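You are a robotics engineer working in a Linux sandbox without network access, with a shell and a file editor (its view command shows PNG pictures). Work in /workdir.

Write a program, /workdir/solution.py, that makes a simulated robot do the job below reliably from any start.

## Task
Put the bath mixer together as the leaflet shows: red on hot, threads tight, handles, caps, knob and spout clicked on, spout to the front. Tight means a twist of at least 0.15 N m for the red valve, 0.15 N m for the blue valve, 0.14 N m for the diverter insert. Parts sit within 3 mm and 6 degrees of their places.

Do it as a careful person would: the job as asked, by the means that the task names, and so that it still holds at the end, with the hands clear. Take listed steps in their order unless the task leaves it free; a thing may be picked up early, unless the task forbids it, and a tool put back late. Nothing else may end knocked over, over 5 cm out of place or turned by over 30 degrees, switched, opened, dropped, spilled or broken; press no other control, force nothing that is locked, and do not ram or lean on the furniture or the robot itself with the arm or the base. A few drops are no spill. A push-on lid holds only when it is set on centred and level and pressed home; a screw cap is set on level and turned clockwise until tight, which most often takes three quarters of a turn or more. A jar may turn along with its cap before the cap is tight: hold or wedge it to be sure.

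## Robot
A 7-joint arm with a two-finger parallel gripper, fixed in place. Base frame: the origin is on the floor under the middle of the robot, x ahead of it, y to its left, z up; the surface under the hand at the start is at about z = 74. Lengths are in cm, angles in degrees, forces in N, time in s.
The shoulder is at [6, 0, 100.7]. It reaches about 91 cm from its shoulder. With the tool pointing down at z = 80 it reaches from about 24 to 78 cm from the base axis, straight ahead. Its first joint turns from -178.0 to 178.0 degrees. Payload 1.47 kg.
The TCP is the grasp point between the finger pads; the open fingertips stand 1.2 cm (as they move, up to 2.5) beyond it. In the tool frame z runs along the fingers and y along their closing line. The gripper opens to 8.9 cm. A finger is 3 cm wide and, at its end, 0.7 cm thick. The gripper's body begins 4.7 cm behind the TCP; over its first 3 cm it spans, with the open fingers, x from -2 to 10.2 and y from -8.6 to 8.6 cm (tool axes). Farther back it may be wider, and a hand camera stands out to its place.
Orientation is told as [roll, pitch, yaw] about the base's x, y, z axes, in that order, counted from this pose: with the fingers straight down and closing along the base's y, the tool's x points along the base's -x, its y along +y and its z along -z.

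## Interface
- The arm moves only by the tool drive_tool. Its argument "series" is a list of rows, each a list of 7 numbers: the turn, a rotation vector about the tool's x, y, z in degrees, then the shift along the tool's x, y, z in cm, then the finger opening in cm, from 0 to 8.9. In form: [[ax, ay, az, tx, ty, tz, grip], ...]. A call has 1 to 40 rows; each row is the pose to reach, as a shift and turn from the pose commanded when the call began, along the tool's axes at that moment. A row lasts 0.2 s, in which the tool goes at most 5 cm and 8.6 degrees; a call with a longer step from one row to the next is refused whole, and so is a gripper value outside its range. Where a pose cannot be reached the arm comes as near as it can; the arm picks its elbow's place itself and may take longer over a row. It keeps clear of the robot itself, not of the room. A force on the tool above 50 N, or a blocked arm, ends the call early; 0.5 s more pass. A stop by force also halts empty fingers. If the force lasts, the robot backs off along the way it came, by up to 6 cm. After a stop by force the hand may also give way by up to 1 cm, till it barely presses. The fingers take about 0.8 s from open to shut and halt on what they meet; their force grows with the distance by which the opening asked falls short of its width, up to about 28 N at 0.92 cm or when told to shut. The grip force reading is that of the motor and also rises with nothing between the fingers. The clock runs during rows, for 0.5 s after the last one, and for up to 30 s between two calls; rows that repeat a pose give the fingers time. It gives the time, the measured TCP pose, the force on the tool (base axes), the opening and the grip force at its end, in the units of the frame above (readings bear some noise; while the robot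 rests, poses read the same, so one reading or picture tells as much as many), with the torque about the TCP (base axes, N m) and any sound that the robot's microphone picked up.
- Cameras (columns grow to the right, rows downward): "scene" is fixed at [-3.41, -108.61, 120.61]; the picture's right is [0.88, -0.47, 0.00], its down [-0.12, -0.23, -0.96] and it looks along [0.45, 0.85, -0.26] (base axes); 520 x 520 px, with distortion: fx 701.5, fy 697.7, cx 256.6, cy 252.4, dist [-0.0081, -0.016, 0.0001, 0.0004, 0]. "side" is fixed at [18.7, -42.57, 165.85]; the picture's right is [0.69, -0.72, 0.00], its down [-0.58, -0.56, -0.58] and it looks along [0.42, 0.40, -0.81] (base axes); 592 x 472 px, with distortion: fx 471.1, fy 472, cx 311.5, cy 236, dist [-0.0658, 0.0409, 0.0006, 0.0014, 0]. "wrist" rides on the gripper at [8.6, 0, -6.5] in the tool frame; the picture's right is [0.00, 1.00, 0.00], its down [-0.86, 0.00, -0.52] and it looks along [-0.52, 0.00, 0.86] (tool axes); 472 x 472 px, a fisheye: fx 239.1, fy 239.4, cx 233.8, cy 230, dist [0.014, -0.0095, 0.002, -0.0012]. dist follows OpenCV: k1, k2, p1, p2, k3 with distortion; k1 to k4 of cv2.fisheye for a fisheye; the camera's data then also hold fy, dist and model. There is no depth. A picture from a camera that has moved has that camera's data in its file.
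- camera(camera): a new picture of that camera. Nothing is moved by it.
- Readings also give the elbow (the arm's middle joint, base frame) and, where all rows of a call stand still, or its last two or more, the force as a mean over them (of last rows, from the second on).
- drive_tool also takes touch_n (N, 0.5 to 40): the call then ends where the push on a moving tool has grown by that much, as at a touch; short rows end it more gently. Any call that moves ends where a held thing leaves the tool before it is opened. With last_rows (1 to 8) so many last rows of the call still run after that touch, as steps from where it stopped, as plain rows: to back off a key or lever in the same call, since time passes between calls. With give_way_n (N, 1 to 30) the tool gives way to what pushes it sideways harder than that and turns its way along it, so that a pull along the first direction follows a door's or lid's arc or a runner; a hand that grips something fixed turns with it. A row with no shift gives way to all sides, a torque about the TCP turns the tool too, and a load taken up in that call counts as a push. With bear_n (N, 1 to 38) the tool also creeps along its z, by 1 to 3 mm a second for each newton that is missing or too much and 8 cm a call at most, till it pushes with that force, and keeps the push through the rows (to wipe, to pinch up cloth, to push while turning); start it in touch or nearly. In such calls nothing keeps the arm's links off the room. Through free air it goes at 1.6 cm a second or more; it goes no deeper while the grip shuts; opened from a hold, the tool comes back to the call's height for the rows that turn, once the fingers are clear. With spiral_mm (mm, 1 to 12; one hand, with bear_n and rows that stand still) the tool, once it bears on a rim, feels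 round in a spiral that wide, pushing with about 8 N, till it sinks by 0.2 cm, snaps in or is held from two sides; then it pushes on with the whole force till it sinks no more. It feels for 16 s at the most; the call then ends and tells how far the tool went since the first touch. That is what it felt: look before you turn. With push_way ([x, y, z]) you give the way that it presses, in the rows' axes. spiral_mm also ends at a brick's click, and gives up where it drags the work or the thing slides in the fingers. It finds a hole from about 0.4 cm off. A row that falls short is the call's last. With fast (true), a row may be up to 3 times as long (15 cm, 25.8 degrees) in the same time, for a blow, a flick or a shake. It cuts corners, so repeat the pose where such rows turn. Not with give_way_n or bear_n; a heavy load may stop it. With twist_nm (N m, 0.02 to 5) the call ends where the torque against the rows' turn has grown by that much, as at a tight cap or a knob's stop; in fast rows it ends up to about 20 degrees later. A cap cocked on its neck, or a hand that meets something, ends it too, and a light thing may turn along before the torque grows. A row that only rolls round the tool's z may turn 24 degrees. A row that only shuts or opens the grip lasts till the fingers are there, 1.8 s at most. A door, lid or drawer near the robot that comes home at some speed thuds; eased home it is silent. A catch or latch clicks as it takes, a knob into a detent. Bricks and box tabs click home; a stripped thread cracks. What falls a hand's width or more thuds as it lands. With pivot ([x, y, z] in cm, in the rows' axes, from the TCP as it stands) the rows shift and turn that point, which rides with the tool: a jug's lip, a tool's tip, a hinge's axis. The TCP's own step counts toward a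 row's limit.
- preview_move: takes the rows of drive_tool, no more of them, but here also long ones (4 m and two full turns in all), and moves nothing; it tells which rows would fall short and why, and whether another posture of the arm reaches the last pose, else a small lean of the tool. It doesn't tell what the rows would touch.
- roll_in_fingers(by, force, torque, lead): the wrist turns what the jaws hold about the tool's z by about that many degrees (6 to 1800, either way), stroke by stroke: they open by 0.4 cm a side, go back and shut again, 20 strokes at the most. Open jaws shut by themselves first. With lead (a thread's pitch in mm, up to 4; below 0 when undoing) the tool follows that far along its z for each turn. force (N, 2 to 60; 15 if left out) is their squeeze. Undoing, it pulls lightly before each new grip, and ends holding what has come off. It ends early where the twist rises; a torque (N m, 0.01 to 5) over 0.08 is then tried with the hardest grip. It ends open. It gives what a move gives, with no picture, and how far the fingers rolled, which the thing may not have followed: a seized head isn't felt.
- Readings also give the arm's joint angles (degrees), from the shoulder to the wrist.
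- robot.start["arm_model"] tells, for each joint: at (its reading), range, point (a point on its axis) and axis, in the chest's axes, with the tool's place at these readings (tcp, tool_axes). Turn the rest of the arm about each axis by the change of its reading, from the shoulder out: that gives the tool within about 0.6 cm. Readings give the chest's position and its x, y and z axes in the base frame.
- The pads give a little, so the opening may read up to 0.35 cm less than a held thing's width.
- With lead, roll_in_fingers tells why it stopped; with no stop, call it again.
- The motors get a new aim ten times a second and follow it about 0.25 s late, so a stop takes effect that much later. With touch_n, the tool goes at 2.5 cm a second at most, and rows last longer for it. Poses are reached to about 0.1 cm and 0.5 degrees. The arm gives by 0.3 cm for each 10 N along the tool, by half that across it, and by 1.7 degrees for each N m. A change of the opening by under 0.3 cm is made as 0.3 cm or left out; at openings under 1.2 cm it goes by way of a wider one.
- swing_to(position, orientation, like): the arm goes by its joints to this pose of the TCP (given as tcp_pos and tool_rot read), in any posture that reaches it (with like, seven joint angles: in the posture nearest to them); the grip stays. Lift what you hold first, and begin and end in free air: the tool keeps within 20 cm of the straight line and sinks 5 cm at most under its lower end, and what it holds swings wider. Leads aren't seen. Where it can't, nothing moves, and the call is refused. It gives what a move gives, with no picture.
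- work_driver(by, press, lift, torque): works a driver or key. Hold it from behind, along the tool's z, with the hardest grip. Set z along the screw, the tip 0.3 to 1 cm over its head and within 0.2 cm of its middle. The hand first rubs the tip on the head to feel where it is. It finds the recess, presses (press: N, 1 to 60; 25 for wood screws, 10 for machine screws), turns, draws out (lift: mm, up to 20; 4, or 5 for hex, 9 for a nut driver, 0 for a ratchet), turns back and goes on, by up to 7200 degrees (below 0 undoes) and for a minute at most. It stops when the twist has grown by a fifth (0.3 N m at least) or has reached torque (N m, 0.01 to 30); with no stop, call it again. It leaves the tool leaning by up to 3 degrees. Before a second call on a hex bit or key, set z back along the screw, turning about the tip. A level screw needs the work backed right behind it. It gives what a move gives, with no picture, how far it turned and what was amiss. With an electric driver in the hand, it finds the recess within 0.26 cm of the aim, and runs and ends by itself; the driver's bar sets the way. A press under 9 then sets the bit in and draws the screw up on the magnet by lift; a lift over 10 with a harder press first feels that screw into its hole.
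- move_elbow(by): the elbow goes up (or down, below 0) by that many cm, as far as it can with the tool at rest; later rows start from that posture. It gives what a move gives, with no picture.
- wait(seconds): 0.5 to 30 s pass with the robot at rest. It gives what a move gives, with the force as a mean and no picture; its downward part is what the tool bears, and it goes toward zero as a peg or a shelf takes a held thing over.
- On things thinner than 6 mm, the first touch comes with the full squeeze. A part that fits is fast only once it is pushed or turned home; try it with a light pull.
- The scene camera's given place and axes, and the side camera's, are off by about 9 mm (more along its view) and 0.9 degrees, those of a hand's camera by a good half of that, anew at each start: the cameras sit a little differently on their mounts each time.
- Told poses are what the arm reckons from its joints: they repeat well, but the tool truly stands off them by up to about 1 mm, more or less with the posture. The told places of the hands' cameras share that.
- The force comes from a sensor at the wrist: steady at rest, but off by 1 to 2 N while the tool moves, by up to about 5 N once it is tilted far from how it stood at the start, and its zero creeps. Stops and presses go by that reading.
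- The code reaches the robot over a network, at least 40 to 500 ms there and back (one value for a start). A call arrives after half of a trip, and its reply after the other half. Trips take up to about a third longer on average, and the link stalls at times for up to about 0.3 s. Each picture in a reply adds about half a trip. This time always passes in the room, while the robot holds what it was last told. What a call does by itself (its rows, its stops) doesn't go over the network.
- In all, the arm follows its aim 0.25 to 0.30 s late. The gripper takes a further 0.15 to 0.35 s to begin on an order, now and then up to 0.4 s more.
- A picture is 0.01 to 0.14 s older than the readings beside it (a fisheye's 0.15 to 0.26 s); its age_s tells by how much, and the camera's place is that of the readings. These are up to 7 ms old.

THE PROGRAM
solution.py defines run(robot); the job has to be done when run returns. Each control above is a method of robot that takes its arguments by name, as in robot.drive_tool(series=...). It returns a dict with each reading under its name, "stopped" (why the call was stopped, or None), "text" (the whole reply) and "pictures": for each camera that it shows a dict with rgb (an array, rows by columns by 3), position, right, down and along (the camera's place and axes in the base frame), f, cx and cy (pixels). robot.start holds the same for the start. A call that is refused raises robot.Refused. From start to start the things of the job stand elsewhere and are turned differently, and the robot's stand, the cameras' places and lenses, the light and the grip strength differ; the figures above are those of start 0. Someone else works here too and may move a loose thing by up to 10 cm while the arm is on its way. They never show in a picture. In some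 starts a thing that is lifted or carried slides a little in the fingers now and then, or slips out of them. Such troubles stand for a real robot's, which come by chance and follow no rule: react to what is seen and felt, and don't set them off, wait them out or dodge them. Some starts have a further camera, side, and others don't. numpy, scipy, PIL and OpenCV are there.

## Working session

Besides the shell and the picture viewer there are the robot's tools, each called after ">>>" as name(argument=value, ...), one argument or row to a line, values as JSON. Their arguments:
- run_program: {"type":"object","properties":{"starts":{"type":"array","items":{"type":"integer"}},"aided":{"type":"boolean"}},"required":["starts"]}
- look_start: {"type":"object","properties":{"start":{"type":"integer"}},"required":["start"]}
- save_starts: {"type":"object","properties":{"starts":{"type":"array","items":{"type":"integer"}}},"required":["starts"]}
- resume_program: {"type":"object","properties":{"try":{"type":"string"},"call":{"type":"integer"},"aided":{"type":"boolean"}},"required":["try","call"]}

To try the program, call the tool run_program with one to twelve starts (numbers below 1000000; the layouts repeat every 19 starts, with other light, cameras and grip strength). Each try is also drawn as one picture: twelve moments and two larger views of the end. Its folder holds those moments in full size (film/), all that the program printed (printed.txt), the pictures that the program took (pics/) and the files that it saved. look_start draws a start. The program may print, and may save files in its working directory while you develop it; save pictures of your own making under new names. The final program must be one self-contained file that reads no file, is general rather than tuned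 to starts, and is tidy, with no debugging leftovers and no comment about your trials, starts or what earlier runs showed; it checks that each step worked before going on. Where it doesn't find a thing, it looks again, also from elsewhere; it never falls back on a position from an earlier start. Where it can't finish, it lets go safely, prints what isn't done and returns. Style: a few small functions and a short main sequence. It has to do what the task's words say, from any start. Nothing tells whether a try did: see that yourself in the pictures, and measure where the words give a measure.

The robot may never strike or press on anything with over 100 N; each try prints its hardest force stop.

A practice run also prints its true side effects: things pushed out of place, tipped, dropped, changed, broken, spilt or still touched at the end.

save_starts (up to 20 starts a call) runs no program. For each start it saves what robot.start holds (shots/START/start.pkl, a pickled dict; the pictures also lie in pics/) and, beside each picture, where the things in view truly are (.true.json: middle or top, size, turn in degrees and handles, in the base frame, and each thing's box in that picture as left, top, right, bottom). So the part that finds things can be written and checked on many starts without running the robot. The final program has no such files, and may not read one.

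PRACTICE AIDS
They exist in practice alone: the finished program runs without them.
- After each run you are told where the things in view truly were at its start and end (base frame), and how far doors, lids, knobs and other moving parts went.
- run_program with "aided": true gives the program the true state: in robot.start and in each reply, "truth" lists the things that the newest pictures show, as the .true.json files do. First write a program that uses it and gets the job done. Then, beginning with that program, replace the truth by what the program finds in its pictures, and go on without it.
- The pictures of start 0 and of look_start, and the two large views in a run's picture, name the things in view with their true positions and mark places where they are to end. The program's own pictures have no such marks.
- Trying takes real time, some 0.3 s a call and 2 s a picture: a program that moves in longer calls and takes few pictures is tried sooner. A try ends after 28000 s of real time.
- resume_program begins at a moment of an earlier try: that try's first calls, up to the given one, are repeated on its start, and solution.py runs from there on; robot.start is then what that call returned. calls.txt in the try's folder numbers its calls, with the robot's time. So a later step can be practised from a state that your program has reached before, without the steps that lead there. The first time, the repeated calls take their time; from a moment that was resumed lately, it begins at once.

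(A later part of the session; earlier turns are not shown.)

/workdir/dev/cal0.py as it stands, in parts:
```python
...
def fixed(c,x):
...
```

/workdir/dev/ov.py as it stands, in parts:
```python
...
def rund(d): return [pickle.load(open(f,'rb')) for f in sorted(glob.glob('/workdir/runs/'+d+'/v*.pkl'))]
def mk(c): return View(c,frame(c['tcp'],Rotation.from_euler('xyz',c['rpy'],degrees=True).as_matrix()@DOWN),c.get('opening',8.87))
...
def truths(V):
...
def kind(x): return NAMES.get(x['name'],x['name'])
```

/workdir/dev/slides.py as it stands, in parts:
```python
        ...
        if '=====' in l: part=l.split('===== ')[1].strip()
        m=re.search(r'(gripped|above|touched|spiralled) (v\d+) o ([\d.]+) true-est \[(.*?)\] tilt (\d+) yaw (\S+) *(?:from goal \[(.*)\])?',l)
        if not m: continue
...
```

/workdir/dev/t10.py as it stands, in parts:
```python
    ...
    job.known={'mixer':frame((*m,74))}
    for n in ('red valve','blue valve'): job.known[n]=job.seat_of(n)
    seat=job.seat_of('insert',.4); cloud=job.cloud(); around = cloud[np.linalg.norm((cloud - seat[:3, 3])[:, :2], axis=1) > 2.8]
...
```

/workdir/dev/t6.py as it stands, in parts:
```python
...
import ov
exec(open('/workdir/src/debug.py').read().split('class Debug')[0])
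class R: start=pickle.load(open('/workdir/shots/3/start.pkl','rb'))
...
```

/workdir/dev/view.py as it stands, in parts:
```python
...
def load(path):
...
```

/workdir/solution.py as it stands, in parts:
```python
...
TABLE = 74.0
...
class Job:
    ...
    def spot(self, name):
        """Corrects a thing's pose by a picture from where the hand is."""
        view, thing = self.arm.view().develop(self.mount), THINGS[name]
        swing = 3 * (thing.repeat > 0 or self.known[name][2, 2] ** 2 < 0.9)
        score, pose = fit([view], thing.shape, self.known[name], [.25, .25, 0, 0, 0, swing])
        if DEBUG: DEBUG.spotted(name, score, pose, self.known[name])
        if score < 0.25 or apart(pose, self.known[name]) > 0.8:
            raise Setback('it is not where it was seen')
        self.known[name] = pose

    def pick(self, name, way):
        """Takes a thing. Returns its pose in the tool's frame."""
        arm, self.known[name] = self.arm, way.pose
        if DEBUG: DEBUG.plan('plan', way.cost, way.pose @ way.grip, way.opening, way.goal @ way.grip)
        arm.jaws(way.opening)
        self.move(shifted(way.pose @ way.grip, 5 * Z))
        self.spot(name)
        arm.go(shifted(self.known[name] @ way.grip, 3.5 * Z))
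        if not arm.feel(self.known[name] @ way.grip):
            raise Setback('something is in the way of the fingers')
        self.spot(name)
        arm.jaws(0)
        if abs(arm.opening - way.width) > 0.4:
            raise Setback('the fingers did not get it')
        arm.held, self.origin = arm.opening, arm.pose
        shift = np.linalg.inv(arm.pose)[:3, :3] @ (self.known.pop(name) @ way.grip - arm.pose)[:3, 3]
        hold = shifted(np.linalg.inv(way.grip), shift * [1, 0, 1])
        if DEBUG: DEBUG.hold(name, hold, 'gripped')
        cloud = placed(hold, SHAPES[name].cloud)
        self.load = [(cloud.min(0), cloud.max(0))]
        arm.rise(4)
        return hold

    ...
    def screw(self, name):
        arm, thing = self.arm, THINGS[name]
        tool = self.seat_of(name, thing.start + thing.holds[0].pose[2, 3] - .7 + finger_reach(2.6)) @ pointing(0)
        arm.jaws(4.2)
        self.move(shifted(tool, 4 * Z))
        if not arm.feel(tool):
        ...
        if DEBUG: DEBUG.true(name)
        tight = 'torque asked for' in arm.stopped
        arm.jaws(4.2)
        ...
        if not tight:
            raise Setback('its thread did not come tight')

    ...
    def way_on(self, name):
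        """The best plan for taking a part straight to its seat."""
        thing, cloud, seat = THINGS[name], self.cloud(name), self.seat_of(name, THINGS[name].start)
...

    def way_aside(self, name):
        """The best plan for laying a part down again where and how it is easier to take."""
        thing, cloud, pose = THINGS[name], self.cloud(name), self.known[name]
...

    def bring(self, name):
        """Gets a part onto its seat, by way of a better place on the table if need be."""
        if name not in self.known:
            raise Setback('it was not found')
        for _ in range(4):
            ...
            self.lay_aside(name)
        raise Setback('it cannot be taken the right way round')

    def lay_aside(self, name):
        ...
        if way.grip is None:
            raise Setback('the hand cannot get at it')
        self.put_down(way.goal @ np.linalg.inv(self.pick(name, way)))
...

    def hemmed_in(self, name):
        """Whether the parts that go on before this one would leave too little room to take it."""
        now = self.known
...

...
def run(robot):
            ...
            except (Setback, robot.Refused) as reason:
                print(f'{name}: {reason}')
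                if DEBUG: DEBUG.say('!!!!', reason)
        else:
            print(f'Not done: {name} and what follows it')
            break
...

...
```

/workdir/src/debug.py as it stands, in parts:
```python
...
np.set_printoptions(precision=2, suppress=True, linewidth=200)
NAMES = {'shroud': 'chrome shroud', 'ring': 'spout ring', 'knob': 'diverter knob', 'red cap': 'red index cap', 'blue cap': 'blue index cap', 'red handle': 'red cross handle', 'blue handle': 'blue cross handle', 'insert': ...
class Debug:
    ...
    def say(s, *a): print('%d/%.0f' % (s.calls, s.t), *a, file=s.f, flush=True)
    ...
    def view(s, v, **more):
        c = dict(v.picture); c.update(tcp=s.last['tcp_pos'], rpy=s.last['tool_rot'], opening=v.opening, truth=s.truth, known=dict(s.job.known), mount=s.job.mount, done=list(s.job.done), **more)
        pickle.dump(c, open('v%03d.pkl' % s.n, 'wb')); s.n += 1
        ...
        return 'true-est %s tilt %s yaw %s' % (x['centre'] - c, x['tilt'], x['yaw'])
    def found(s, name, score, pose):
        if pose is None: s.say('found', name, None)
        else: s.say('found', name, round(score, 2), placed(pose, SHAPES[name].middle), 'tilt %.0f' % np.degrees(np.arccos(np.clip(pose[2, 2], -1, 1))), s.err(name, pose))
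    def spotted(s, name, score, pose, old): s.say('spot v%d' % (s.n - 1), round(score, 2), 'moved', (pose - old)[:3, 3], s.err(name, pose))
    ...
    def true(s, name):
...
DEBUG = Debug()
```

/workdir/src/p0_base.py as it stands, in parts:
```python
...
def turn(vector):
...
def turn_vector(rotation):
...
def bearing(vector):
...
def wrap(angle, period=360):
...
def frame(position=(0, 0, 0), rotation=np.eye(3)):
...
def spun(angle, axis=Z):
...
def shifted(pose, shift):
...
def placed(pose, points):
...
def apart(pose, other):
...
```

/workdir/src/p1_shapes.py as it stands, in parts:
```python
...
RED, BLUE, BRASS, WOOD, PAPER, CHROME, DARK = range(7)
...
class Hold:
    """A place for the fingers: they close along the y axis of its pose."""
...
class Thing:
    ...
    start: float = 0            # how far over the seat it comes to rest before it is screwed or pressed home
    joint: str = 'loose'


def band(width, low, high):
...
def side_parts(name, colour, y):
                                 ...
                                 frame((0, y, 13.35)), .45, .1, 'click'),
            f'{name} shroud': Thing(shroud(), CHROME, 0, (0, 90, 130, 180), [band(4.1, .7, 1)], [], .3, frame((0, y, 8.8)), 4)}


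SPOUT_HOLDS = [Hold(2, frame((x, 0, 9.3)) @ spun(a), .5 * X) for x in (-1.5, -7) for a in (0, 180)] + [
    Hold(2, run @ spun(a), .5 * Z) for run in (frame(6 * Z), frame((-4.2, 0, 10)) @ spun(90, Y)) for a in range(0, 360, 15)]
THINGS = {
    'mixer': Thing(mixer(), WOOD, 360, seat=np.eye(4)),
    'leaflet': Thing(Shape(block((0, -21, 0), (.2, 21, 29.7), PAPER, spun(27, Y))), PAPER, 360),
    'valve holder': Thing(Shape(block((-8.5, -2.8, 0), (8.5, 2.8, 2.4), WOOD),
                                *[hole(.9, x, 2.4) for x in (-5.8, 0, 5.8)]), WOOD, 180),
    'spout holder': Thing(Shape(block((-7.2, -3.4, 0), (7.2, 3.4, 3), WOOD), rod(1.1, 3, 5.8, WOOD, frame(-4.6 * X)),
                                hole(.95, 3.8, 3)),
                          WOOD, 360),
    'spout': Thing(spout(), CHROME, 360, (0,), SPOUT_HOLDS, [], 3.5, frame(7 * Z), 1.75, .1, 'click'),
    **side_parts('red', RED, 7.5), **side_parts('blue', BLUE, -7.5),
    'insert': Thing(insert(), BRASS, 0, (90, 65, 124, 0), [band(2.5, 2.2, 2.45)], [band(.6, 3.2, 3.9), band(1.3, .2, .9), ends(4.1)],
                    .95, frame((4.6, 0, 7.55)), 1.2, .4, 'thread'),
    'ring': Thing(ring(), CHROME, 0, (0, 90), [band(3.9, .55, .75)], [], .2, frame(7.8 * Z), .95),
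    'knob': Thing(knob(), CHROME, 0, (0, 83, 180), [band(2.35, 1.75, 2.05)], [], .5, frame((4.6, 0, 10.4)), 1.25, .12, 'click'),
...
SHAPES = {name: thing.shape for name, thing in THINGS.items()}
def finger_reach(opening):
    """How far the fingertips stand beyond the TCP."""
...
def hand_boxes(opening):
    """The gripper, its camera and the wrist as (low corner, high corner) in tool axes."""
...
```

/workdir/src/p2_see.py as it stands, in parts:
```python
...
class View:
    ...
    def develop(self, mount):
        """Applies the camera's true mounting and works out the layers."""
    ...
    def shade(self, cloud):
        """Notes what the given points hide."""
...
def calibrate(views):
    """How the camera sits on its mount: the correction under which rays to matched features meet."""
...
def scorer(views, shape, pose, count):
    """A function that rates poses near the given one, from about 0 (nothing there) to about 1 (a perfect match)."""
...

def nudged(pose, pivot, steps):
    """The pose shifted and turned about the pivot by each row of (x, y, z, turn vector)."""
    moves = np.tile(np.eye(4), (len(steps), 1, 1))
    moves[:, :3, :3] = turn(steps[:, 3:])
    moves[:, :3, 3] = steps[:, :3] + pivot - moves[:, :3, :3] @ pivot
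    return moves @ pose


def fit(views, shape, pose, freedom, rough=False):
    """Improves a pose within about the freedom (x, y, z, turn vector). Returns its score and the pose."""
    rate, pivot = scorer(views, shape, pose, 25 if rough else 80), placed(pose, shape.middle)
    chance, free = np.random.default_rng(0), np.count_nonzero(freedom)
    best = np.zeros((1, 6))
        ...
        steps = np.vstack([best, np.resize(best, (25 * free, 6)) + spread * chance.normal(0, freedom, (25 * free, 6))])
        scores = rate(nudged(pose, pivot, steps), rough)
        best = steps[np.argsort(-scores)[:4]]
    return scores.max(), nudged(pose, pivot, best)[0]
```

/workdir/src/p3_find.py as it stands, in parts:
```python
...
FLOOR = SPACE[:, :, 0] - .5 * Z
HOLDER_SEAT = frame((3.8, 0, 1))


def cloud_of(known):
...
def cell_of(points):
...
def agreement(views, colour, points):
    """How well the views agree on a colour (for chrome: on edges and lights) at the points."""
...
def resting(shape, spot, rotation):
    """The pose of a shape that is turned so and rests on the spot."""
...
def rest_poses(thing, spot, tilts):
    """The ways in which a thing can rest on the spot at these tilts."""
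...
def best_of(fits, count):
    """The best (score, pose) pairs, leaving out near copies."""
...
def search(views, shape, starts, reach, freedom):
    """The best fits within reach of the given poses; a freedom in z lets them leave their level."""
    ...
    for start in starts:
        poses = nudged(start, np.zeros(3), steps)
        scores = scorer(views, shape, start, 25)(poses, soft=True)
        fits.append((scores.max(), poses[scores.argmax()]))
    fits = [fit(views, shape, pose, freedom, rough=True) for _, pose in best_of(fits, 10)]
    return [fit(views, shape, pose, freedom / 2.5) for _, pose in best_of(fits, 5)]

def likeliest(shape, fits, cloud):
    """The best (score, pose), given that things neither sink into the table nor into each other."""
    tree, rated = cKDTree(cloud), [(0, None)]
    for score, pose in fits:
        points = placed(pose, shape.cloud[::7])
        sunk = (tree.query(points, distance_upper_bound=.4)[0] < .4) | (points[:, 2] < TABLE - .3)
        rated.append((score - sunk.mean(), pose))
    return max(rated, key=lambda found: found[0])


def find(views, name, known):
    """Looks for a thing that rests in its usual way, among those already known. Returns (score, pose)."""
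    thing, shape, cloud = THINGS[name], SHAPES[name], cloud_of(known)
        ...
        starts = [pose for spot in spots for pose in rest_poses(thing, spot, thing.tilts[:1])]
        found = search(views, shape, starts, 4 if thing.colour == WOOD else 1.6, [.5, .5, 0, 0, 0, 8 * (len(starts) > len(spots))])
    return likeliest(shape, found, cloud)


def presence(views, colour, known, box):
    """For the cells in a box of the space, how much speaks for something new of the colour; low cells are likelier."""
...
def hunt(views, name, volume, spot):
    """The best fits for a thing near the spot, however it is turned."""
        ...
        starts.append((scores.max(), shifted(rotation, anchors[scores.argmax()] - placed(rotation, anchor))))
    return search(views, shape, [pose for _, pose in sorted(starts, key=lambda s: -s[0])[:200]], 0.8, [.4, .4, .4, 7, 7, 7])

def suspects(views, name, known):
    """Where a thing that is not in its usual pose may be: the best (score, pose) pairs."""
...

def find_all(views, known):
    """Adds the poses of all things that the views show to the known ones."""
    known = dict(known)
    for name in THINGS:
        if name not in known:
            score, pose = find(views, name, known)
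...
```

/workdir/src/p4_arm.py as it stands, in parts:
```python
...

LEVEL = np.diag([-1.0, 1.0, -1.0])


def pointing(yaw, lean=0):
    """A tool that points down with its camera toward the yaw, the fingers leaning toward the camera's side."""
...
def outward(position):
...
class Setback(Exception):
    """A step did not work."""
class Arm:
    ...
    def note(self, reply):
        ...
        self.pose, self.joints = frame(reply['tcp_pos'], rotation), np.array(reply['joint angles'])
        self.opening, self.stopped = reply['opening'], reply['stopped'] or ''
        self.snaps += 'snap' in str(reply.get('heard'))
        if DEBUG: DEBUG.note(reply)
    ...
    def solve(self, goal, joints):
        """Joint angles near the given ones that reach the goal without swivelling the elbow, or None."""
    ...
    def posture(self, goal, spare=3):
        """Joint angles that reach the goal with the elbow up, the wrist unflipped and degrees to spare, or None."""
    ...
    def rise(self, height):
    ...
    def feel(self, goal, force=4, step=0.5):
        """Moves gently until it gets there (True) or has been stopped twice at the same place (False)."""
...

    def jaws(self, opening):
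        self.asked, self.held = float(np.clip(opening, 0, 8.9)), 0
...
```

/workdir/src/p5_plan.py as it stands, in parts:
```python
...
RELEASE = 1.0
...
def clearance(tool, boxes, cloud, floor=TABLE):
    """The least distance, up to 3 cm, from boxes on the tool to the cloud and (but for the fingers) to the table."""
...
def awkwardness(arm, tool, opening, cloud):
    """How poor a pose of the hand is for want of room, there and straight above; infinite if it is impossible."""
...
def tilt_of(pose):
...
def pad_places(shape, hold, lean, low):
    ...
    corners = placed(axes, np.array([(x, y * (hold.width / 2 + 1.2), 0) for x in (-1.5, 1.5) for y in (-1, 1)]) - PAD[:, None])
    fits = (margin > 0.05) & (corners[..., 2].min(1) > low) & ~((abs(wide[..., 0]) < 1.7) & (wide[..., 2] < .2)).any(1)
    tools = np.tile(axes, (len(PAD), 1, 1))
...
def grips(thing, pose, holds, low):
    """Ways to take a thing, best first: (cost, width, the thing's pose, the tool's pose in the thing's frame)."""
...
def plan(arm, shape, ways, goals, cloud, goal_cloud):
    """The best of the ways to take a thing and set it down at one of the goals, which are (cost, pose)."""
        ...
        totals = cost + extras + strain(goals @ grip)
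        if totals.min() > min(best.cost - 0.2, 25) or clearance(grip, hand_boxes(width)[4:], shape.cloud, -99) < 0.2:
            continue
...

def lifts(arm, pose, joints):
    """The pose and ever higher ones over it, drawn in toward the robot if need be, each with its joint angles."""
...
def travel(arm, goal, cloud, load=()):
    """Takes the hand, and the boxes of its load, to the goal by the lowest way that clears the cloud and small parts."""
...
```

```bash
cd /workdir/src; cp p6_job.py /tmp/p6_old.py; python3 - <<'E'
def sub(f,a,b):
    s=open(f).read(); assert a in s,(f,a); open(f,'w').write(s.replace(a,b))
f='p1_shapes.py'
sub(f,"    joint: str = 'loose'\n","    joint: str = 'loose'\n    rim: float = 0              # the opening at which the fingertips meet its top\n")
sub(f,"frame((0, y, 8.8)), 4)}","frame((0, y, 8.8)), 4,\n                                    rim=2.1)}")
sub(f,"frame(7.8 * Z), .95),","frame(7.8 * Z), .95, rim=3),")
sub(f,"band(1.3, .2, .9)","band(1.3, .2, .75)")
sub(f,'''SPOUT_HOLDS = [Hold(2, frame((x, 0, 9.3)) @ spun(a), .5 * X) for x in (-1.5, -7) for a in (0, 180)] + [
    Hold(2, run @ spun(a), .5 * Z) for run in (frame(6 * Z), frame((-4.2, 0, 10)) @ spun(90, Y)) for a in range(0, 360, 15)]
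''','''def tube(pose):
    return [Hold(2, pose @ spun(angle), .7 * Z) for angle in range(0, 360, 15)]


''')
sub(f,"(0,), SPOUT_HOLDS, [], 3.5, frame(7 * Z), 1.75, .1, 'click'),","(0,), tube(frame((-3.6, 0, 10)) @ spun(90, Y)), tube(frame(6.2 * Z)), 3.5,\n                   frame(7 * Z), 1.75, .1, 'click'),")
f='p2_see.py'
sub(f,'''def nudged(pose, pivot, steps):
    """The pose shifted and turned about the pivot by each row of (x, y, z, turn vector)."""
    moves = np.tile(np.eye(4), (len(steps), 1, 1))
    moves[:, :3, :3] = turn(steps[:, 3:])
    moves[:, :3, 3] = steps[:, :3] + pivot - moves[:, :3, :3] @ pivot
    return moves @ pose
''','''def nudged(pose, axes, steps):
    """The pose shifted along and turned about the axes by each row of (x, y, z, turn vector)."""
    moves = np.tile(np.eye(4), (len(steps), 1, 1))
    moves[:, :3, :3], moves[:, :3, 3] = turn(steps[:, 3:]), steps[:, :3]
    return axes @ moves @ np.linalg.inv(axes) @ pose
''')
sub(f,"def fit(views, shape, pose, freedom, rough=False):","def fit(views, shape, pose, freedom, rough=False, axes=None):")
sub(f,"    rate, pivot = scorer(views, shape, pose, 25 if rough else 80), placed(pose, shape.middle)\n","    rate = scorer(views, shape, pose, 25 if rough else 80)\n    axes = frame(placed(pose, shape.middle)) if axes is None else axes\n")
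sub(f,"nudged(pose, pivot, steps), rough","nudged(pose, axes, steps), rough")
sub(f,"nudged(pose, pivot, best)","nudged(pose, axes, best)")
f='p3_find.py'
sub(f,"nudged(start, np.zeros(3), steps)","nudged(start, np.eye(4), steps)")
sub(f,"best_of(fits, 10)]","best_of(fits, 20 if freedom[2] else 10)]")
sub(f,"best_of(fits, 5)]","best_of(fits, 8 if freedom[2] else 5)]")
sub(f,'''        sunk = (tree.query(points, distance_upper_bound=.4)[0] < .4) | (points[:, 2] < TABLE - .3)
        rated.append((score - sunk.mean(), pose))''','''        upper = points[points[:, 2] > points[:, 2].min() + .45]
        inside = tree.query(upper, distance_upper_bound=.4)[0] < .4
        rated.append((score - inside.mean() - np.mean(points[:, 2] < TABLE - .3), pose))''')
sub(f,'''        found = search(views, shape, starts, 4 if thing.colour == WOOD else 1.6, [.5, .5, 0, 0, 0, 8 * (len(starts) > len(spots))])
    return likeliest(shape, found, cloud)
''','''        found = search(views, shape, starts, 4 if thing.colour == WOOD else 1.6, [.5, .5, 0, 0, 0, 8 * (len(starts) > len(spots))])
        if found and thing.tilts[1:]:
            found += other_rests(views, thing, likeliest(shape, found, cloud)[1], thing.tilts[1:], cloud, 0.05)
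    return likeliest(shape, found, cloud)
''')
sub(f,'''def find(views, name, known):''','''def other_rests(views, thing, pose, tilts, cloud, doubt=0):
    """Fits at these tilts on whatever lies under the pose, their scores lessened by the doubt."""
    x, y, z = placed(pose, thing.shape.middle)
    ground = cloud[(np.linalg.norm(cloud[:, :2] - [x, y], axis=1) < .5) & (cloud[:, 2] < z), 2].max(initial=TABLE)
    fits = search(views, thing.shape, rest_poses(thing, np.array([x, y, ground]), tilts), .8, [.4, .4, 0, 0, 0, 8])
    return [(score - doubt, pose) for score, pose in fits]


def find(views, name, known):''')
sub(f,"tree, rated = cKDTree(cloud), [(0, None)]","tree, rated = cKDTree(cloud), []")
sub(f,"    return max(rated, key=lambda found: found[0])","    return max(rated, key=lambda found: found[0], default=(0, None))")
sub(f,'''"""Looks for a thing that rests in its usual way, among those already known. Returns (score, pose)."""''','''"""Looks for a thing that rests on the table or in its holder, among those already known. Returns (score, pose)."""''')
sub(f,"0.8, [.4, .4, .4, 7, 7, 7])","0.8, LOOSE)")
sub(f,"HOLDER_SEAT = frame((3.8, 0, 1))\n","HOLDER_SEAT = frame((3.8, 0, 1))\nLOOSE = np.array([.4, .4, .4, 7, 7, 7])\n")
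s=open(f).read(); s=s[:s.index('def find_all(')]+'''def examine(views, name, pose, known, fixtures):
    """The best (score, pose) near a pose, from close views. Resting, or sitting in a fixture, wins if about as good."""
    thing, shape, cloud, middle = THINGS[name], SHAPES[name], cloud_of(known), placed(pose, SHAPES[name].middle)
    volume = presence(views, thing.colour, known, tuple(map(slice, cell_of(middle - 13), cell_of(middle + 13))))
    score, free = likeliest(shape, hunt(views, name, volume, middle) + [fit(views, shape, pose, LOOSE / 2)], cloud)
    fits = [(score - 0.06, fit(views, shape, free, LOOSE / 5)[1])]
    if name != 'spout':
        fits.append(likeliest(shape, other_rests(views, thing, free, thing.tilts, cloud), cloud))
    fits += [fit(views, shape, fixture, [.1, .1, .15, 0, 0, 8]) for fixture in fixtures if apart(fixture, pose) < 2]
    if DEBUG: [DEBUG.found(name, *f, tag='  option') for f in fits]
    return max(fits, key=lambda found: found[0])


def hot_side(views, mixer):
    """1 if the red label is on the mixer's +y side and the blue one on the other, else -1."""
    face = np.array([[(-5, y, z) for y in np.arange(-11, 11.1, .25)] for z in np.arange(.6, 1.7, .25)])
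    facing = [view for view in views if placed(np.linalg.inv(mixer), view.pose[:3, 3])[0] < -8]
    red, blue = (agreement(facing, colour, placed(mixer, face)) for colour in (RED, BLUE))
    if DEBUG: DEBUG.say('hot', len(facing), [round(float(c[face[..., 1] * s > 0].mean()), 3) for c in (red, blue) for s in (1, -1)])
    return 1 if ((red - blue) * np.sign(face[..., 1])).sum() >= 0 else -1


def find_all(views, known, before):
    """Adds to the known things those that are still where they were before, then all others that the views show."""
    known = dict(known)
    for name, pose in before.items():
        if name not in known and fit(views, SHAPES[name], pose, [.1, .1, 0, 0, 0, 0])[0] > 0.4:
            known[name] = pose
    for name in THINGS:
        if name not in known:
            score, pose = find(views, name, known)
            if name == 'spout' and score < 0.5:
                score, pose = max([(score, pose), *suspects(views, name, known)], key=lambda found: found[0])
            if DEBUG: DEBUG.found(name, score, pose)
            if score > 0.25:
                known[name] = pose
        if name in ('mixer', 'spout'):
            for view in views:
                view.shade(cloud_of(known))
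    return known
'''
open(f,'w').write(s)
f='p4_arm.py'
sub(f,"        self.opening, self.stopped = reply['opening'], reply['stopped'] or ''\n","        self.opening, self.force, self.stopped = reply['opening'], reply['ft_force'], reply['stopped'] or ''\n")
sub(f,'''    def jaws(self, opening):''','''    def bear_down(self, force):
        """Presses the downward tool on what it touches until that pushes back with about the force."""
        depth = (force - self.force[2]) * GIVE
        self.drive([(0, 0, 0, 0, 0, min(depth, z)) for z in np.arange(.1, depth + .4, .1)] or np.zeros((1, 6)))

    def jaws(self, opening):''')
sub(f,"LEVEL = np.diag([-1.0, 1.0, -1.0])\n","LEVEL = np.diag([-1.0, 1.0, -1.0])\nGIVE = 0.03                     # of the arm along the tool, for each newton\nCAMERA, SIGHT = np.array([8.6, 0, -6.5]), np.array([-.52, 0, .86])\n")
f='p5_plan.py'
sub(f,"(abs(wide[..., 0]) < 1.7)","(abs(wide[..., 0]) < 1.88)")
f='debug.py'
sub(f,"def found(s, name, score, pose):","def found(s, name, score, pose, tag='found'):")
sub(f,"s.say('found', name, round","s.say(tag, name, round")
E
cat > p6_job.py <<'E'


# ---------------------------------------------------------------- the job

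STEPS = ['red valve', 'blue valve', 'insert', 'red shroud', 'blue shroud', 'red handle', 'blue handle',
         'red cap', 'blue cap', 'ring', 'knob', 'spout']
LOOKOUTS = [(34, -14, -20, 20), (44, -34, 10, 25), (67, -33, -15, 25), (72, -11, 20, 30), (50, 0, -25, 15),
            (72, 11, -20, 30), (66, 33, 15, 25), (44, 34, -10, 25), (34, 14, 20, 20)]
ROUND_MIXER = [(130, -15), (100, 35), (50, 0), (0, 40), (-50, 0), (-100, 35), (-130, -15)]
ROUND_PART = [(120, 0), (40, 15), (-40, 15), (-120, 0)]


def settled(name, pose):
    return min(abs(tilt_of(pose) - tilt) for tilt in THINGS[name].tilts) < 0.5


class Scene:
    """What is known about the table, and the ways to learn more."""

    def __init__(self, arm):
        self.arm, self.known, self.fixed, self.mount, self.hot = arm, {}, ['mixer'], np.eye(4), 1

    def others(self, name):
        return {other: pose for other, pose in self.known.items() if other != name}

    def cloud(self, without=None):
        return cloud_of(self.others(without))

    def seat(self, name, height=0):
        seat = THINGS[name].seat
        return self.known['mixer'] @ frame(seat[:3, 3] * [1, self.hot, 1] + height * Z, seat[:3, :3])

    def seated(self, name):
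        return apart(self.known[name], self.seat(name, THINGS[name].start / 2)) < 0.8 and tilt_of(self.known[name]) < 7

    def fixtures(self, name):
        holder = [self.known['spout holder'] @ HOLDER_SEAT] if name == 'spout' and 'spout holder' in self.known else []
        return holder + [self.seat(name, THINGS[name].start / 2)]

    def look_from(self, goals):
        """Pictures from those of the tool poses that the hand can get to."""
        views, cloud = [], self.cloud()
        self.arm.jaws(8.9)
        for goal in goals:
            if self.arm.posture(goal) is not None and clearance(goal, hand_boxes(8.9), cloud) > 2:
                travel(self.arm, goal, cloud)
                self.arm.note(self.arm.robot.wait(seconds=0.5))
                views.append(self.arm.view())
        return views

    def tour(self):
        order = LOOKOUTS[::-1] if self.arm.pose[1, 3] > 0 else LOOKOUTS
        return self.look_from([frame((x, y, 97)) @ pointing(outward(np.array([x, y, 0])) + yaw, lean)
                               for x, y, yaw, lean in order])

    def look_at(self, point, angles, distance):
        """Pictures of a point from all round, from farther off where there is no room."""
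        goals, cloud = [], self.cloud()
        for yaw, lean in angles[::1 if self.arm.joints[6] < 0 else -1]:
            tools = [frame(point) @ pointing(outward(point) + yaw, lean + more) @ frame(-CAMERA - (distance + far) * SIGHT)
                     for far in (0, 4, 8, 12) for more in (0, 15, -15)]
            goals += [tool for tool in tools if clearance(tool, hand_boxes(8.9), cloud) > 2.5
                      and self.arm.posture(tool) is not None][:1]
        return self.look_from(goals)

    def get_bearings(self):
        """Calibrates the camera and finds the mixer and all that lies around it."""
        views = self.tour()
        self.mount = calibrate(views)
        self.known = find_all([view.develop(self.mount) for view in views], {}, {}, ['mixer', 'leaflet'])
        if 'mixer' not in self.known:
            raise Setback('the mixer was not found')
        close = self.look_at(placed(self.known['mixer'], 6 * Z), ROUND_MIXER, 25)
        self.mount = calibrate(views + close)
        views = [view.develop(self.mount) for view in views + close]
        mixer = fit(close, SHAPES['mixer'], self.known['mixer'], [.3, .3, 0, 0, 0, 1])[1]
        if DEBUG: DEBUG.say('mixer', mixer[:3, 3], bearing(mixer[:3, 0]), 'mount', self.mount[:3, 3], turn_vector(self.mount[:3, :3]), len(close))
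        self.hot, self.known = hot_side(views, mixer), find_all(views, {'mixer': mixer}, {})

    def inspect(self, name, pose):
        """Looks closely at a part that seems to be at the pose. Returns (score, pose)."""
        self.known[name] = pose
        views = self.look_at(placed(pose, SHAPES[name].middle), ROUND_PART, 21 if name == 'spout' else 17)
        del self.known[name]
        for view in views:
            view.develop(self.mount).shade(self.cloud())
        return examine(views, name, pose, self.known, self.fixtures(name))

    def locate(self, name):
        """Looks the whole table over again and then takes a close look at the likeliest places of a part."""
        views, last = [view.develop(self.mount) for view in self.tour()], self.known.get(name)
        self.known = find_all(views, {fixed: self.known[fixed] for fixed in self.fixed}, self.others(name))
        guesses = [fit(views, SHAPES[name], pose, LOOSE / 4) for pose in (last, self.known.pop(name, None)) if pose is not None]
        for view in views:
            view.shade(self.cloud())
        found = [(0, None)]
        for _, pose in best_of(guesses + suspects(views, name, self.known), 3):
            if DEBUG: DEBUG.found(name, _, pose, 'guess')
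            if max(score for score, _ in found) < 0.5:
                found.append(self.inspect(name, pose))
        self.accept(name, *max(found, key=lambda fitted: fitted[0]))

    def accept(self, name, score, pose):
        if score < 0.3:
            raise Setback('it was not found')
        self.known[name] = pose

    def spot(self, name, slack=0):
        """Corrects a part's pose by a picture from where the hand is, if it is off by more than the slack."""
        view, thing, before = self.arm.view().develop(self.mount), THINGS[name], self.known[name]
        swing = 3 * (thing.repeat > 0 or before[2, 2] ** 2 < 0.9)
        score, pose = fit([view], thing.shape, before, [.25, .25, 0, 0, 0, swing])
        if DEBUG: DEBUG.spotted(name, score, pose, before)
        moved = np.linalg.norm(placed(pose - before, thing.shape.middle))
        if score < 0.25 or moved > 0.8:
            raise Setback('it is not where it was seen')
        if moved > slack:
            self.known[name] = pose


class Job:
    """Takes the parts, brings them to their seats and makes them fast."""

    def __init__(self, robot):
        self.arm = Arm(robot)
        self.scene = Scene(self.arm)
        self.load, self.origin = [], None

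    def move(self, goal):
        travel(self.arm, goal, self.scene.cloud(), self.load if self.arm.held else [])

    def way_on(self, name):
        """The best plan for taking a part straight to its seat."""
        thing, cloud, seat = THINGS[name], self.scene.cloud(name), self.scene.seat(name, THINGS[name].start)
        goals = [(0, seat @ spun(angle)) for angle in range(0, 360, thing.repeat or 15)]
        around = cloud[np.linalg.norm((cloud - seat[:3, 3])[:, :2], axis=1) > 2.8]
        return plan(self.arm, thing.shape, grips(thing, self.scene.known[name], thing.holds, thing.low), goals, cloud, around)

    def way_aside(self, name):
        """The best plan for laying a part down again where and how it is easier to take."""
        thing, cloud, pose = THINGS[name], self.scene.cloud(name), self.scene.known[name]
        goals = ways_to_lie(name, pose, roomy_spot(cloud, pose[:3, 3]))
        goals += [(0, holder) for holder in self.scene.fixtures(name)[:-1] if apart(holder, pose) > 1]
        return plan(self.arm, thing.shape, grips(thing, pose, [*thing.holds, *thing.grabs], -99), goals, cloud, cloud)

    def pick(self, name, way):
        """Takes a part. Returns its pose in the tool's frame."""
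        arm, known = self.arm, self.scene.known
        known[name] = way.pose
        if DEBUG: DEBUG.plan('plan', way.cost, way.pose @ way.grip, way.opening, way.goal @ way.grip)
        arm.jaws(way.opening)
        self.move(shifted(way.pose @ way.grip, 5 * Z))
        self.scene.spot(name)
        arm.go(shifted(known[name] @ way.grip, 3.5 * Z))
        if not arm.feel(known[name] @ way.grip):
            raise Setback('something is in the way of the fingers')
        self.scene.spot(name, 0.4)
        arm.jaws(0)
        if abs(arm.opening - way.width) > 0.4:
            raise Setback('the fingers did not get it')
        arm.held, arm.snaps, self.origin = arm.opening, 0, arm.pose
        shift = np.linalg.inv(arm.pose)[:3, :3] @ (known.pop(name) @ way.grip - arm.pose)[:3, 3]
        hold = shifted(np.linalg.inv(way.grip), shift * [1, 0, 1])
        if DEBUG: DEBUG.hold(name, hold, 'gripped')
        cloud = placed(hold, SHAPES[name].cloud)
        self.load = [(cloud.min(0), cloud.max(0))]
        arm.rise(4)
        return hold

    def hold_seen(self, name, hold):
        """How a long part truly hangs in the fingers."""
        view, pads = self.arm.view().develop(self.scene.mount), self.arm.pose @ frame((finger_reach(2) - 1.1) * Z)
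        score, pose = fit([view], SHAPES[name], self.arm.pose @ hold, [.2, 0, .1, 2, 2, 2], axes=pads)
        if DEBUG: DEBUG.spotted(name, score, pose, self.arm.pose @ hold)
        return np.linalg.inv(self.arm.pose) @ pose if score > 0.3 else hold

    def let_go(self):
        self.arm.jaws(self.arm.opening + RELEASE)
        self.arm.rise(4.5)

    def put_down(self, tool):
        self.move(shifted(tool, 3 * Z))
        self.arm.feel(shifted(tool, -0.8 * Z))
        self.let_go()

    def set_on(self, name, hold, goal):
        """Fits the held part into its seat or holder and lets go."""
        arm, thing = self.arm, THINGS[name]
        over = shifted(goal, (thing.entry - thing.start + 1.5) * Z)
        self.move(over @ np.linalg.inv(hold))
        if DEBUG: DEBUG.hold(name, hold, 'above')
        if name == 'spout':
            hold = self.hold_seen(name, hold)
            arm.go(over @ np.linalg.inv(hold))
        tool = goal @ np.linalg.inv(hold)
        arm.feel(shifted(tool, -0.7 * Z))
        if DEBUG: DEBUG.hold(name, hold, 'touched', goal)
        if arm.pose[2, 3] > tool[2, 3] + 0.25:
            arm.drive(np.zeros((3, 6)), bear_n=12, spiral_mm=4, push_way=(-arm.pose[2, :3]).tolist())
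            arm.feel(shifted(arm.pose, -Z))
            if DEBUG: DEBUG.hold(name, hold, 'spiralled', goal)
        if arm.pose[2, 3] > tool[2, 3] + 0.85:
            raise Setback('it would not go on')
        self.let_go()
        self.scene.known[name] = goal

    def lay_aside(self, name, way):
        if way.grip is None:
            raise Setback('the hand cannot get at it')
        hold = self.pick(name, way)
        if any(apart(way.goal, holder) < 1 for holder in self.scene.fixtures(name)):
            self.set_on(name, hold, way.goal)
        else:
            self.put_down(way.goal @ np.linalg.inv(hold))
        self.scene.accept(name, *self.scene.inspect(name, way.goal))

    def hemmed_in(self, name):
        """Whether the parts that go on before this one would leave too little room to take it."""
        scene, now = self.scene, self.scene.known
        if name not in now or apart(now[name], now['mixer']) > 18:
            return False
        scene.known = {**now, **{earlier: scene.seat(earlier) for earlier in STEPS[:STEPS.index(name)]}}
        hemmed = self.way_on(name).cost > 12 and self.way_aside(name).cost > 12
        scene.known = now
        return hemmed

    def make_room(self, name):
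        if self.hemmed_in(name):
            self.lay_aside(name, self.way_aside(name))

    def bring(self, name):
        """Gets a part onto its seat, by way of a better place on the table if need be."""
        known = self.scene.known
        if name not in known:
            raise Setback('it was not found')
        if tilt_of(known[name]) > 1 and abs(tilt_of(known[name]) - THINGS[name].tilts[0]) > 1:
            self.scene.accept(name, *self.scene.inspect(name, known[name]))
        for _ in range(5):
            if self.scene.seated(name):
                return
            way = self.way_on(name)
            if way.cost > (12 if settled(name, known[name]) or name == 'spout' else 0):
                aside = self.way_aside(name)
                if aside.grip is not None or way.grip is None:
                    self.lay_aside(name, aside)
                    continue
            return self.set_on(name, self.pick(name, way), way.goal)
        raise Setback('it cannot be taken the right way round')

    def screw(self, name):
        arm, thing = self.arm, THINGS[name]
        tool = self.scene.seat(name, thing.start + thing.holds[0].pose[2, 3] - .7 + finger_reach(2.6)) @ pointing(0)
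        arm.jaws(4.2)
        self.move(shifted(tool, 4 * Z))
        if not arm.feel(tool):
            raise Setback('something is in the way of the fingers')
        for _ in range(3):
            arm.note(arm.robot.roll_in_fingers(by=1800, force=20, torque=0.3, lead=2))
            if arm.stopped:
                break
        tight = 'torque asked for' in arm.stopped
        arm.jaws(4.2)
        arm.rise(5)
        if not tight:
            raise Setback('its thread did not come tight')

    def press(self, name):
        """Feels whether a part is at its height, and presses it until it clicks if it is of that kind."""
        arm, thing, cloud = self.arm, THINGS[name], self.scene.cloud(name)
        top = np.array([-2.5 * (name == 'spout'), 0, thing.shape.cloud[:, 2].max() + finger_reach(thing.rim)])
        tools = [frame(placed(self.scene.seat(name), top)) @ pointing(yaw) for yaw in (0, 90, -90, 45, -45)]
        around = cloud[np.linalg.norm((cloud - tools[0][:3, 3])[:, :2], axis=1) > 2.8]
        tool = min(tools, key=lambda tool: awkwardness(arm, tool, thing.rim, around))
        arm.jaws(thing.rim)
        self.move(shifted(tool, 2.5 * Z))
        there = not arm.feel(shifted(tool, -0.8 * Z))
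        if DEBUG: DEBUG.say('top', round(arm.pose[2, 3] - tool[2, 3], 2), arm.snaps)
        for force in {'click': (15, 25, 35, 43, 48, 48), 'loose': (8,), 'thread': ()}[thing.joint]:
            if there and not arm.snaps:
                arm.bear_down(force)
                if DEBUG: DEBUG.say('press', force, arm.force, round(arm.pose[2, 3] - tool[2, 3], 2), arm.snaps)
        home = there and abs(arm.pose[2, 3] - tool[2, 3]) < 0.6
        arm.rise(5.5)
        if DEBUG: DEBUG.true(name)
        if not home or (thing.joint == 'click' and not arm.snaps):
            raise Setback('it is not home')

    def fit_part(self, name):
        self.bring(name)
        if THINGS[name].joint == 'thread':
            self.screw(name)
        self.press(name)
        self.scene.known[name] = self.scene.seat(name)
        self.scene.fixed.append(name)

    def free_hand(self):
        """Lays a held part back where it came from and gets the hand up."""
        try:
            self.arm.rise(3)
            if self.arm.held:
                self.put_down(self.origin)
        except (Setback, self.arm.robot.Refused):
            self.arm.feel(shifted(self.arm.pose, -15 * Z * bool(self.arm.held)))
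            self.let_go()
        self.arm.rise(3)

    def persist(self, step, name, tries):
        """Does a step on a part, looking for the part anew after each setback. Tells whether it worked."""
        for attempt in range(tries):
            try:
                if attempt:
                    self.scene.locate(name)
                step(name)
                return True
            except (Setback, self.arm.robot.Refused) as reason:
                print(f'{name}: {reason}')
                if DEBUG: DEBUG.say('!!!!', reason)
                self.free_hand()
        return False


def run(robot):
    job = Job(robot)
    if DEBUG: DEBUG.job = job
    job.scene.get_bearings()
    for name in STEPS[1:]:
        job.persist(job.make_room, name, 2)
    for name in STEPS:
        if DEBUG: DEBUG.say('=====', name)
        if not job.persist(job.fit_part, name, 6):
            print('Not done:', ', '.join(STEPS[STEPS.index(name):]))
            break
    job.free_hand()
E
python3 - <<'E'
def sub(f,a,b):
    s=open(f).read(); assert a in s,(f,a); open(f,'w').write(s.replace(a,b))
sub('p3_find.py',"def find_all(views, known, before):","def find_all(views, known, before, names=THINGS):")
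sub('p3_find.py',"    for name in THINGS:\n        if name not in known:","    for name in names:\n        if name not in known:")
sub('p5_plan.py','''def lifts(arm''','''def roomy_spot(cloud, near):
    """A place on the table that is easy to reach, well away from the cloud and not needlessly far."""
    spots = FLOOR[(abs(np.hypot(FLOOR[..., 0], FLOOR[..., 1]) - 52) < 6) & (abs(FLOOR[..., 1]) < 38)]
    low, high = (cKDTree(cloud[cloud[:, 2] > TABLE + height, :2]).query(spots[:, :2])[0] for height in (0, 4))
    return spots[np.argmax(np.minimum(low, 9) + np.minimum(high, 22) / 3 - np.linalg.norm(spots - near, axis=1) / 30)]


def ways_to_lie(name, pose, spot):
    """(cost, pose) for laying a part on the spot: the nearer it gets to its usual way of resting, the better."""
    thing, now, goals = THINGS[name], tilt_of(pose), []
    if name == 'spout':
        turns = [(8, spun(95, Y) @ spun(side)) for side in (90, -90)]
    else:
        usual = thing.tilts[0]
        tilts = [(0, usual), (14, now)] + [(3 + tilt / 15, tilt) for tilt in np.arange(15, 91, 7.5) if tilt < now - 30 and not usual]
        turns = [(cost, spun(tilt, Y) @ spun(spin)) for cost, tilt in tilts for spin in range(0, 360, 45 if thing.repeat else 180)]
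    for cost, rotation in turns:
        lying = resting(thing.shape, np.zeros(3), rotation)
        goals += [(cost + (lying[2, 2] < .9) * abs(wrap(yaw - outward(spot))) / 30, shifted(spun(yaw) @ lying, spot))
                  for yaw in range(0, 360, 15)]
    return goals


def lifts(arm''')
sub('p5_plan.py',"min(best.cost - 0.2, 25)","min(best.cost - 0.2, 30)")
sub('debug.py',"known=dict(s.job.known), mount=s.job.mount, done=list(s.job.done)","known=dict(s.job.scene.known), mount=s.job.scene.mount, done=list(s.job.scene.fixed)")
E
cat > ../dev/mock.py <<'E'
from ov import *
import ov
f = lambda p: 'y%.0f l%.0f r%.0f' % (wrap(bearing(p[:3, 1]) + 90), np.degrees(np.arcsin(p[2, 0]*.99999)), np.degrees(np.arcsin(p[2, 1]*.99999)))
class R:
    start=pickle.load(open('/workdir/shots/3/start.pkl','rb'))
    class Refused(Exception): pass
    def wait(**k): pass
class MockArm(Arm):
    width=0
    def note(s,r):
        if r: Arm.note(s,r)
    def swing(s,goal,joints): s.pose,s.joints=goal,joints
    def go(s,goal,step=3,**k):
        for a in np.linspace(0,1,6)[1:]:
            j=s.solve(frame(s.pose[:3,3]*(1-a)+a*goal[:3,3],goal[:3,:3]),s.joints)
            if j is None: print('      unreachable go',goal[:3,3]); break
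            s.joints=j
        s.pose=goal; return True
    def jaws(s,o): s.opening=o or s.width; s.held=0
    def drive(s,*a,**k): pass
    def view(s): return s.pose
class MockScene(Scene):
    def spot(s,name,slack=0): pass
    def inspect(s,name,pose):
        s.known[name]=pose; th=THINGS[name]; m=placed(pose,th.shape.middle); n=len(s.look_at(m,ROUND_PART,21 if name=='spout' else 17)); del s.known[name]
        if n<3: print('      only',n,'views',name)
        t=tilt_of(pose)
        if name!='spout' and not settled(name,pose) and m[2]<77 and getattr(s,'laid',0):
            t2=0 if t<40 else min([x for x in th.tilts if 0<x<120]or[0],key=lambda x:abs(x-t)); pose=resting(th.shape,np.array([m[0],m[1],74]),spun(bearing(pose[:3,2]))@spun(t2,Y))
        return 1,pose
class MockJob(Job):
    def __init__(s,known):
        Job.__init__(s,R); s.arm=MockArm(R); s.scene=MockScene(s.arm); s.scene.known=known; s.out=[]; s.home()
    def home(s): s.arm.held=0; s.arm.pose=frame((50,0,100))@pointing(0); s.arm.joints=s.arm.posture(s.arm.pose)
    def pick(s,name,way):
        s.scene.laid=1; s.arm.width=way.width; s.out.append('[%.1f w%.1f %s>%s t%.0f>%.0f]'%(way.cost,way.width,f(way.pose@way.grip),f(way.goal@way.grip),tilt_of(way.pose),tilt_of(way.goal))); return Job.pick(s,name,way)
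    def hold_seen(s,name,hold): return hold
    def press(s,name):
        try: Job.press(s,name)
        except Setback as e:
            if 'not home' not in str(e): raise
    def screw(s,name): s.arm.jaws(4.2); s.move(s.scene.seat(name,8)@pointing(0))
def one(job,name,quiet=False,tag=''):
    t=time.time(); job.out=[]; msg=''; job.scene.laid=0
    try: job.fit_part(name)
    except Setback as e: msg='FAIL '+str(e); job.scene.known[name]=job.scene.seat(name); job.home()
    if msg or len(job.out)>1 or not quiet or time.time()-t>15: print('  ',tag,name,'%.0fs'%(time.time()-t),*job.out,msg,flush=True)
def play(known,quiet=True):
    job=MockJob(known); t=time.time()
    n=len(job.scene.look_at(placed(known['mixer'],6*Z),ROUND_MIXER,25)),len(job.scene.tour())
    if n!=(7,9): print('   views',n)
    for name in STEPS[1:]:
        try: job.make_room(name)
        except Setback as e: print('   room FAIL',name,e)
    if job.out or time.time()-t>25: print('   room %.0fs'%(time.time()-t),*job.out)
    for name in STEPS:
        if name in job.scene.known: one(job,name,quiet)
if __name__=='__main__':
    for s in map(int,sys.argv[2:]): print(s); play(pickle.load(open('W/W%d.pkl'%s,'rb')),quiet=sys.argv[1]=='q')
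E
cd ../dev; export OMP_NUM_THREADS=1 OPENBLAS_NUM_THREADS=1; cat > mkW.py <<'E'
from ov import *
for s in map(int,sys.argv[1:]):
    d=[x for x in ('016_start%d'%s,'019_start%d'%s) if os.path.exists('/workdir/runs/'+x)][0]
    C=rund(d); V=[mk(c) for c in C[:10]]; m=calibrate(V); V=[v.develop(m) for v in V]; T=truths(V); t=time.time()
    W=find_all(V,{},{}); out='%d hot %d '%(s,hot_side(V,W['mixer']))
    for k in THINGS:
        if k not in W: out+='| %s MISSING'%k; continue
        c=placed(W[k],SHAPES[k].middle); e=[(np.linalg.norm((c-x['centre'])[:2]),x['tilt']) for x in T if kind(x)==k or kind(x)=='shroud' and 'shroud' in k]
        if e and (min(e)[0]>(3.2 if k=='leaflet' else .4) or k!='leaflet' and abs(min(e)[1]-tilt_of(W[k]))>6): out+='| %s e%.1f t%.0f/%d'%(k,min(e)[0],tilt_of(W[k]),min(e)[1])
    print(out,round(time.time()-t),flush=True); pickle.dump(W,open('W/W%d.pkl'%s,'wb'))
E
python3 mkW.py 0 1 2 3 4 5 6 7 8 9 > /tmp/m1.txt 2>&1 & python3 mkW.py 10 11 12 13 14 15 16 17 18 > /tmp/m2.txt 2>&1; wait; cat /tmp/m1.txt /tmp/m2.txt
```

```text
0 hot 1  12
1 hot 1  14
2 hot 1  13
3 hot 1  14
4 hot 1  43
5 hot 1  14
6 hot 1  13
7 hot 1  46
8 hot 1  15
9 hot 1 | spout e57.7 t18/15| blue shroud e29.1 t130/0| ring MISSING| knob e51.4 t0/0 45
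10 hot 1  12
11 hot 1  14
12 hot 1 | spout e38.9 t19/13| blue shroud e6.0 t0/0| knob e45.5 t0/0 43
13 hot 1  15
14 hot 1  14
15 hot 1  13
16 hot 1  13
17 hot 1  14
18 hot 1 | leaflet e3.8 t0/0 14
```

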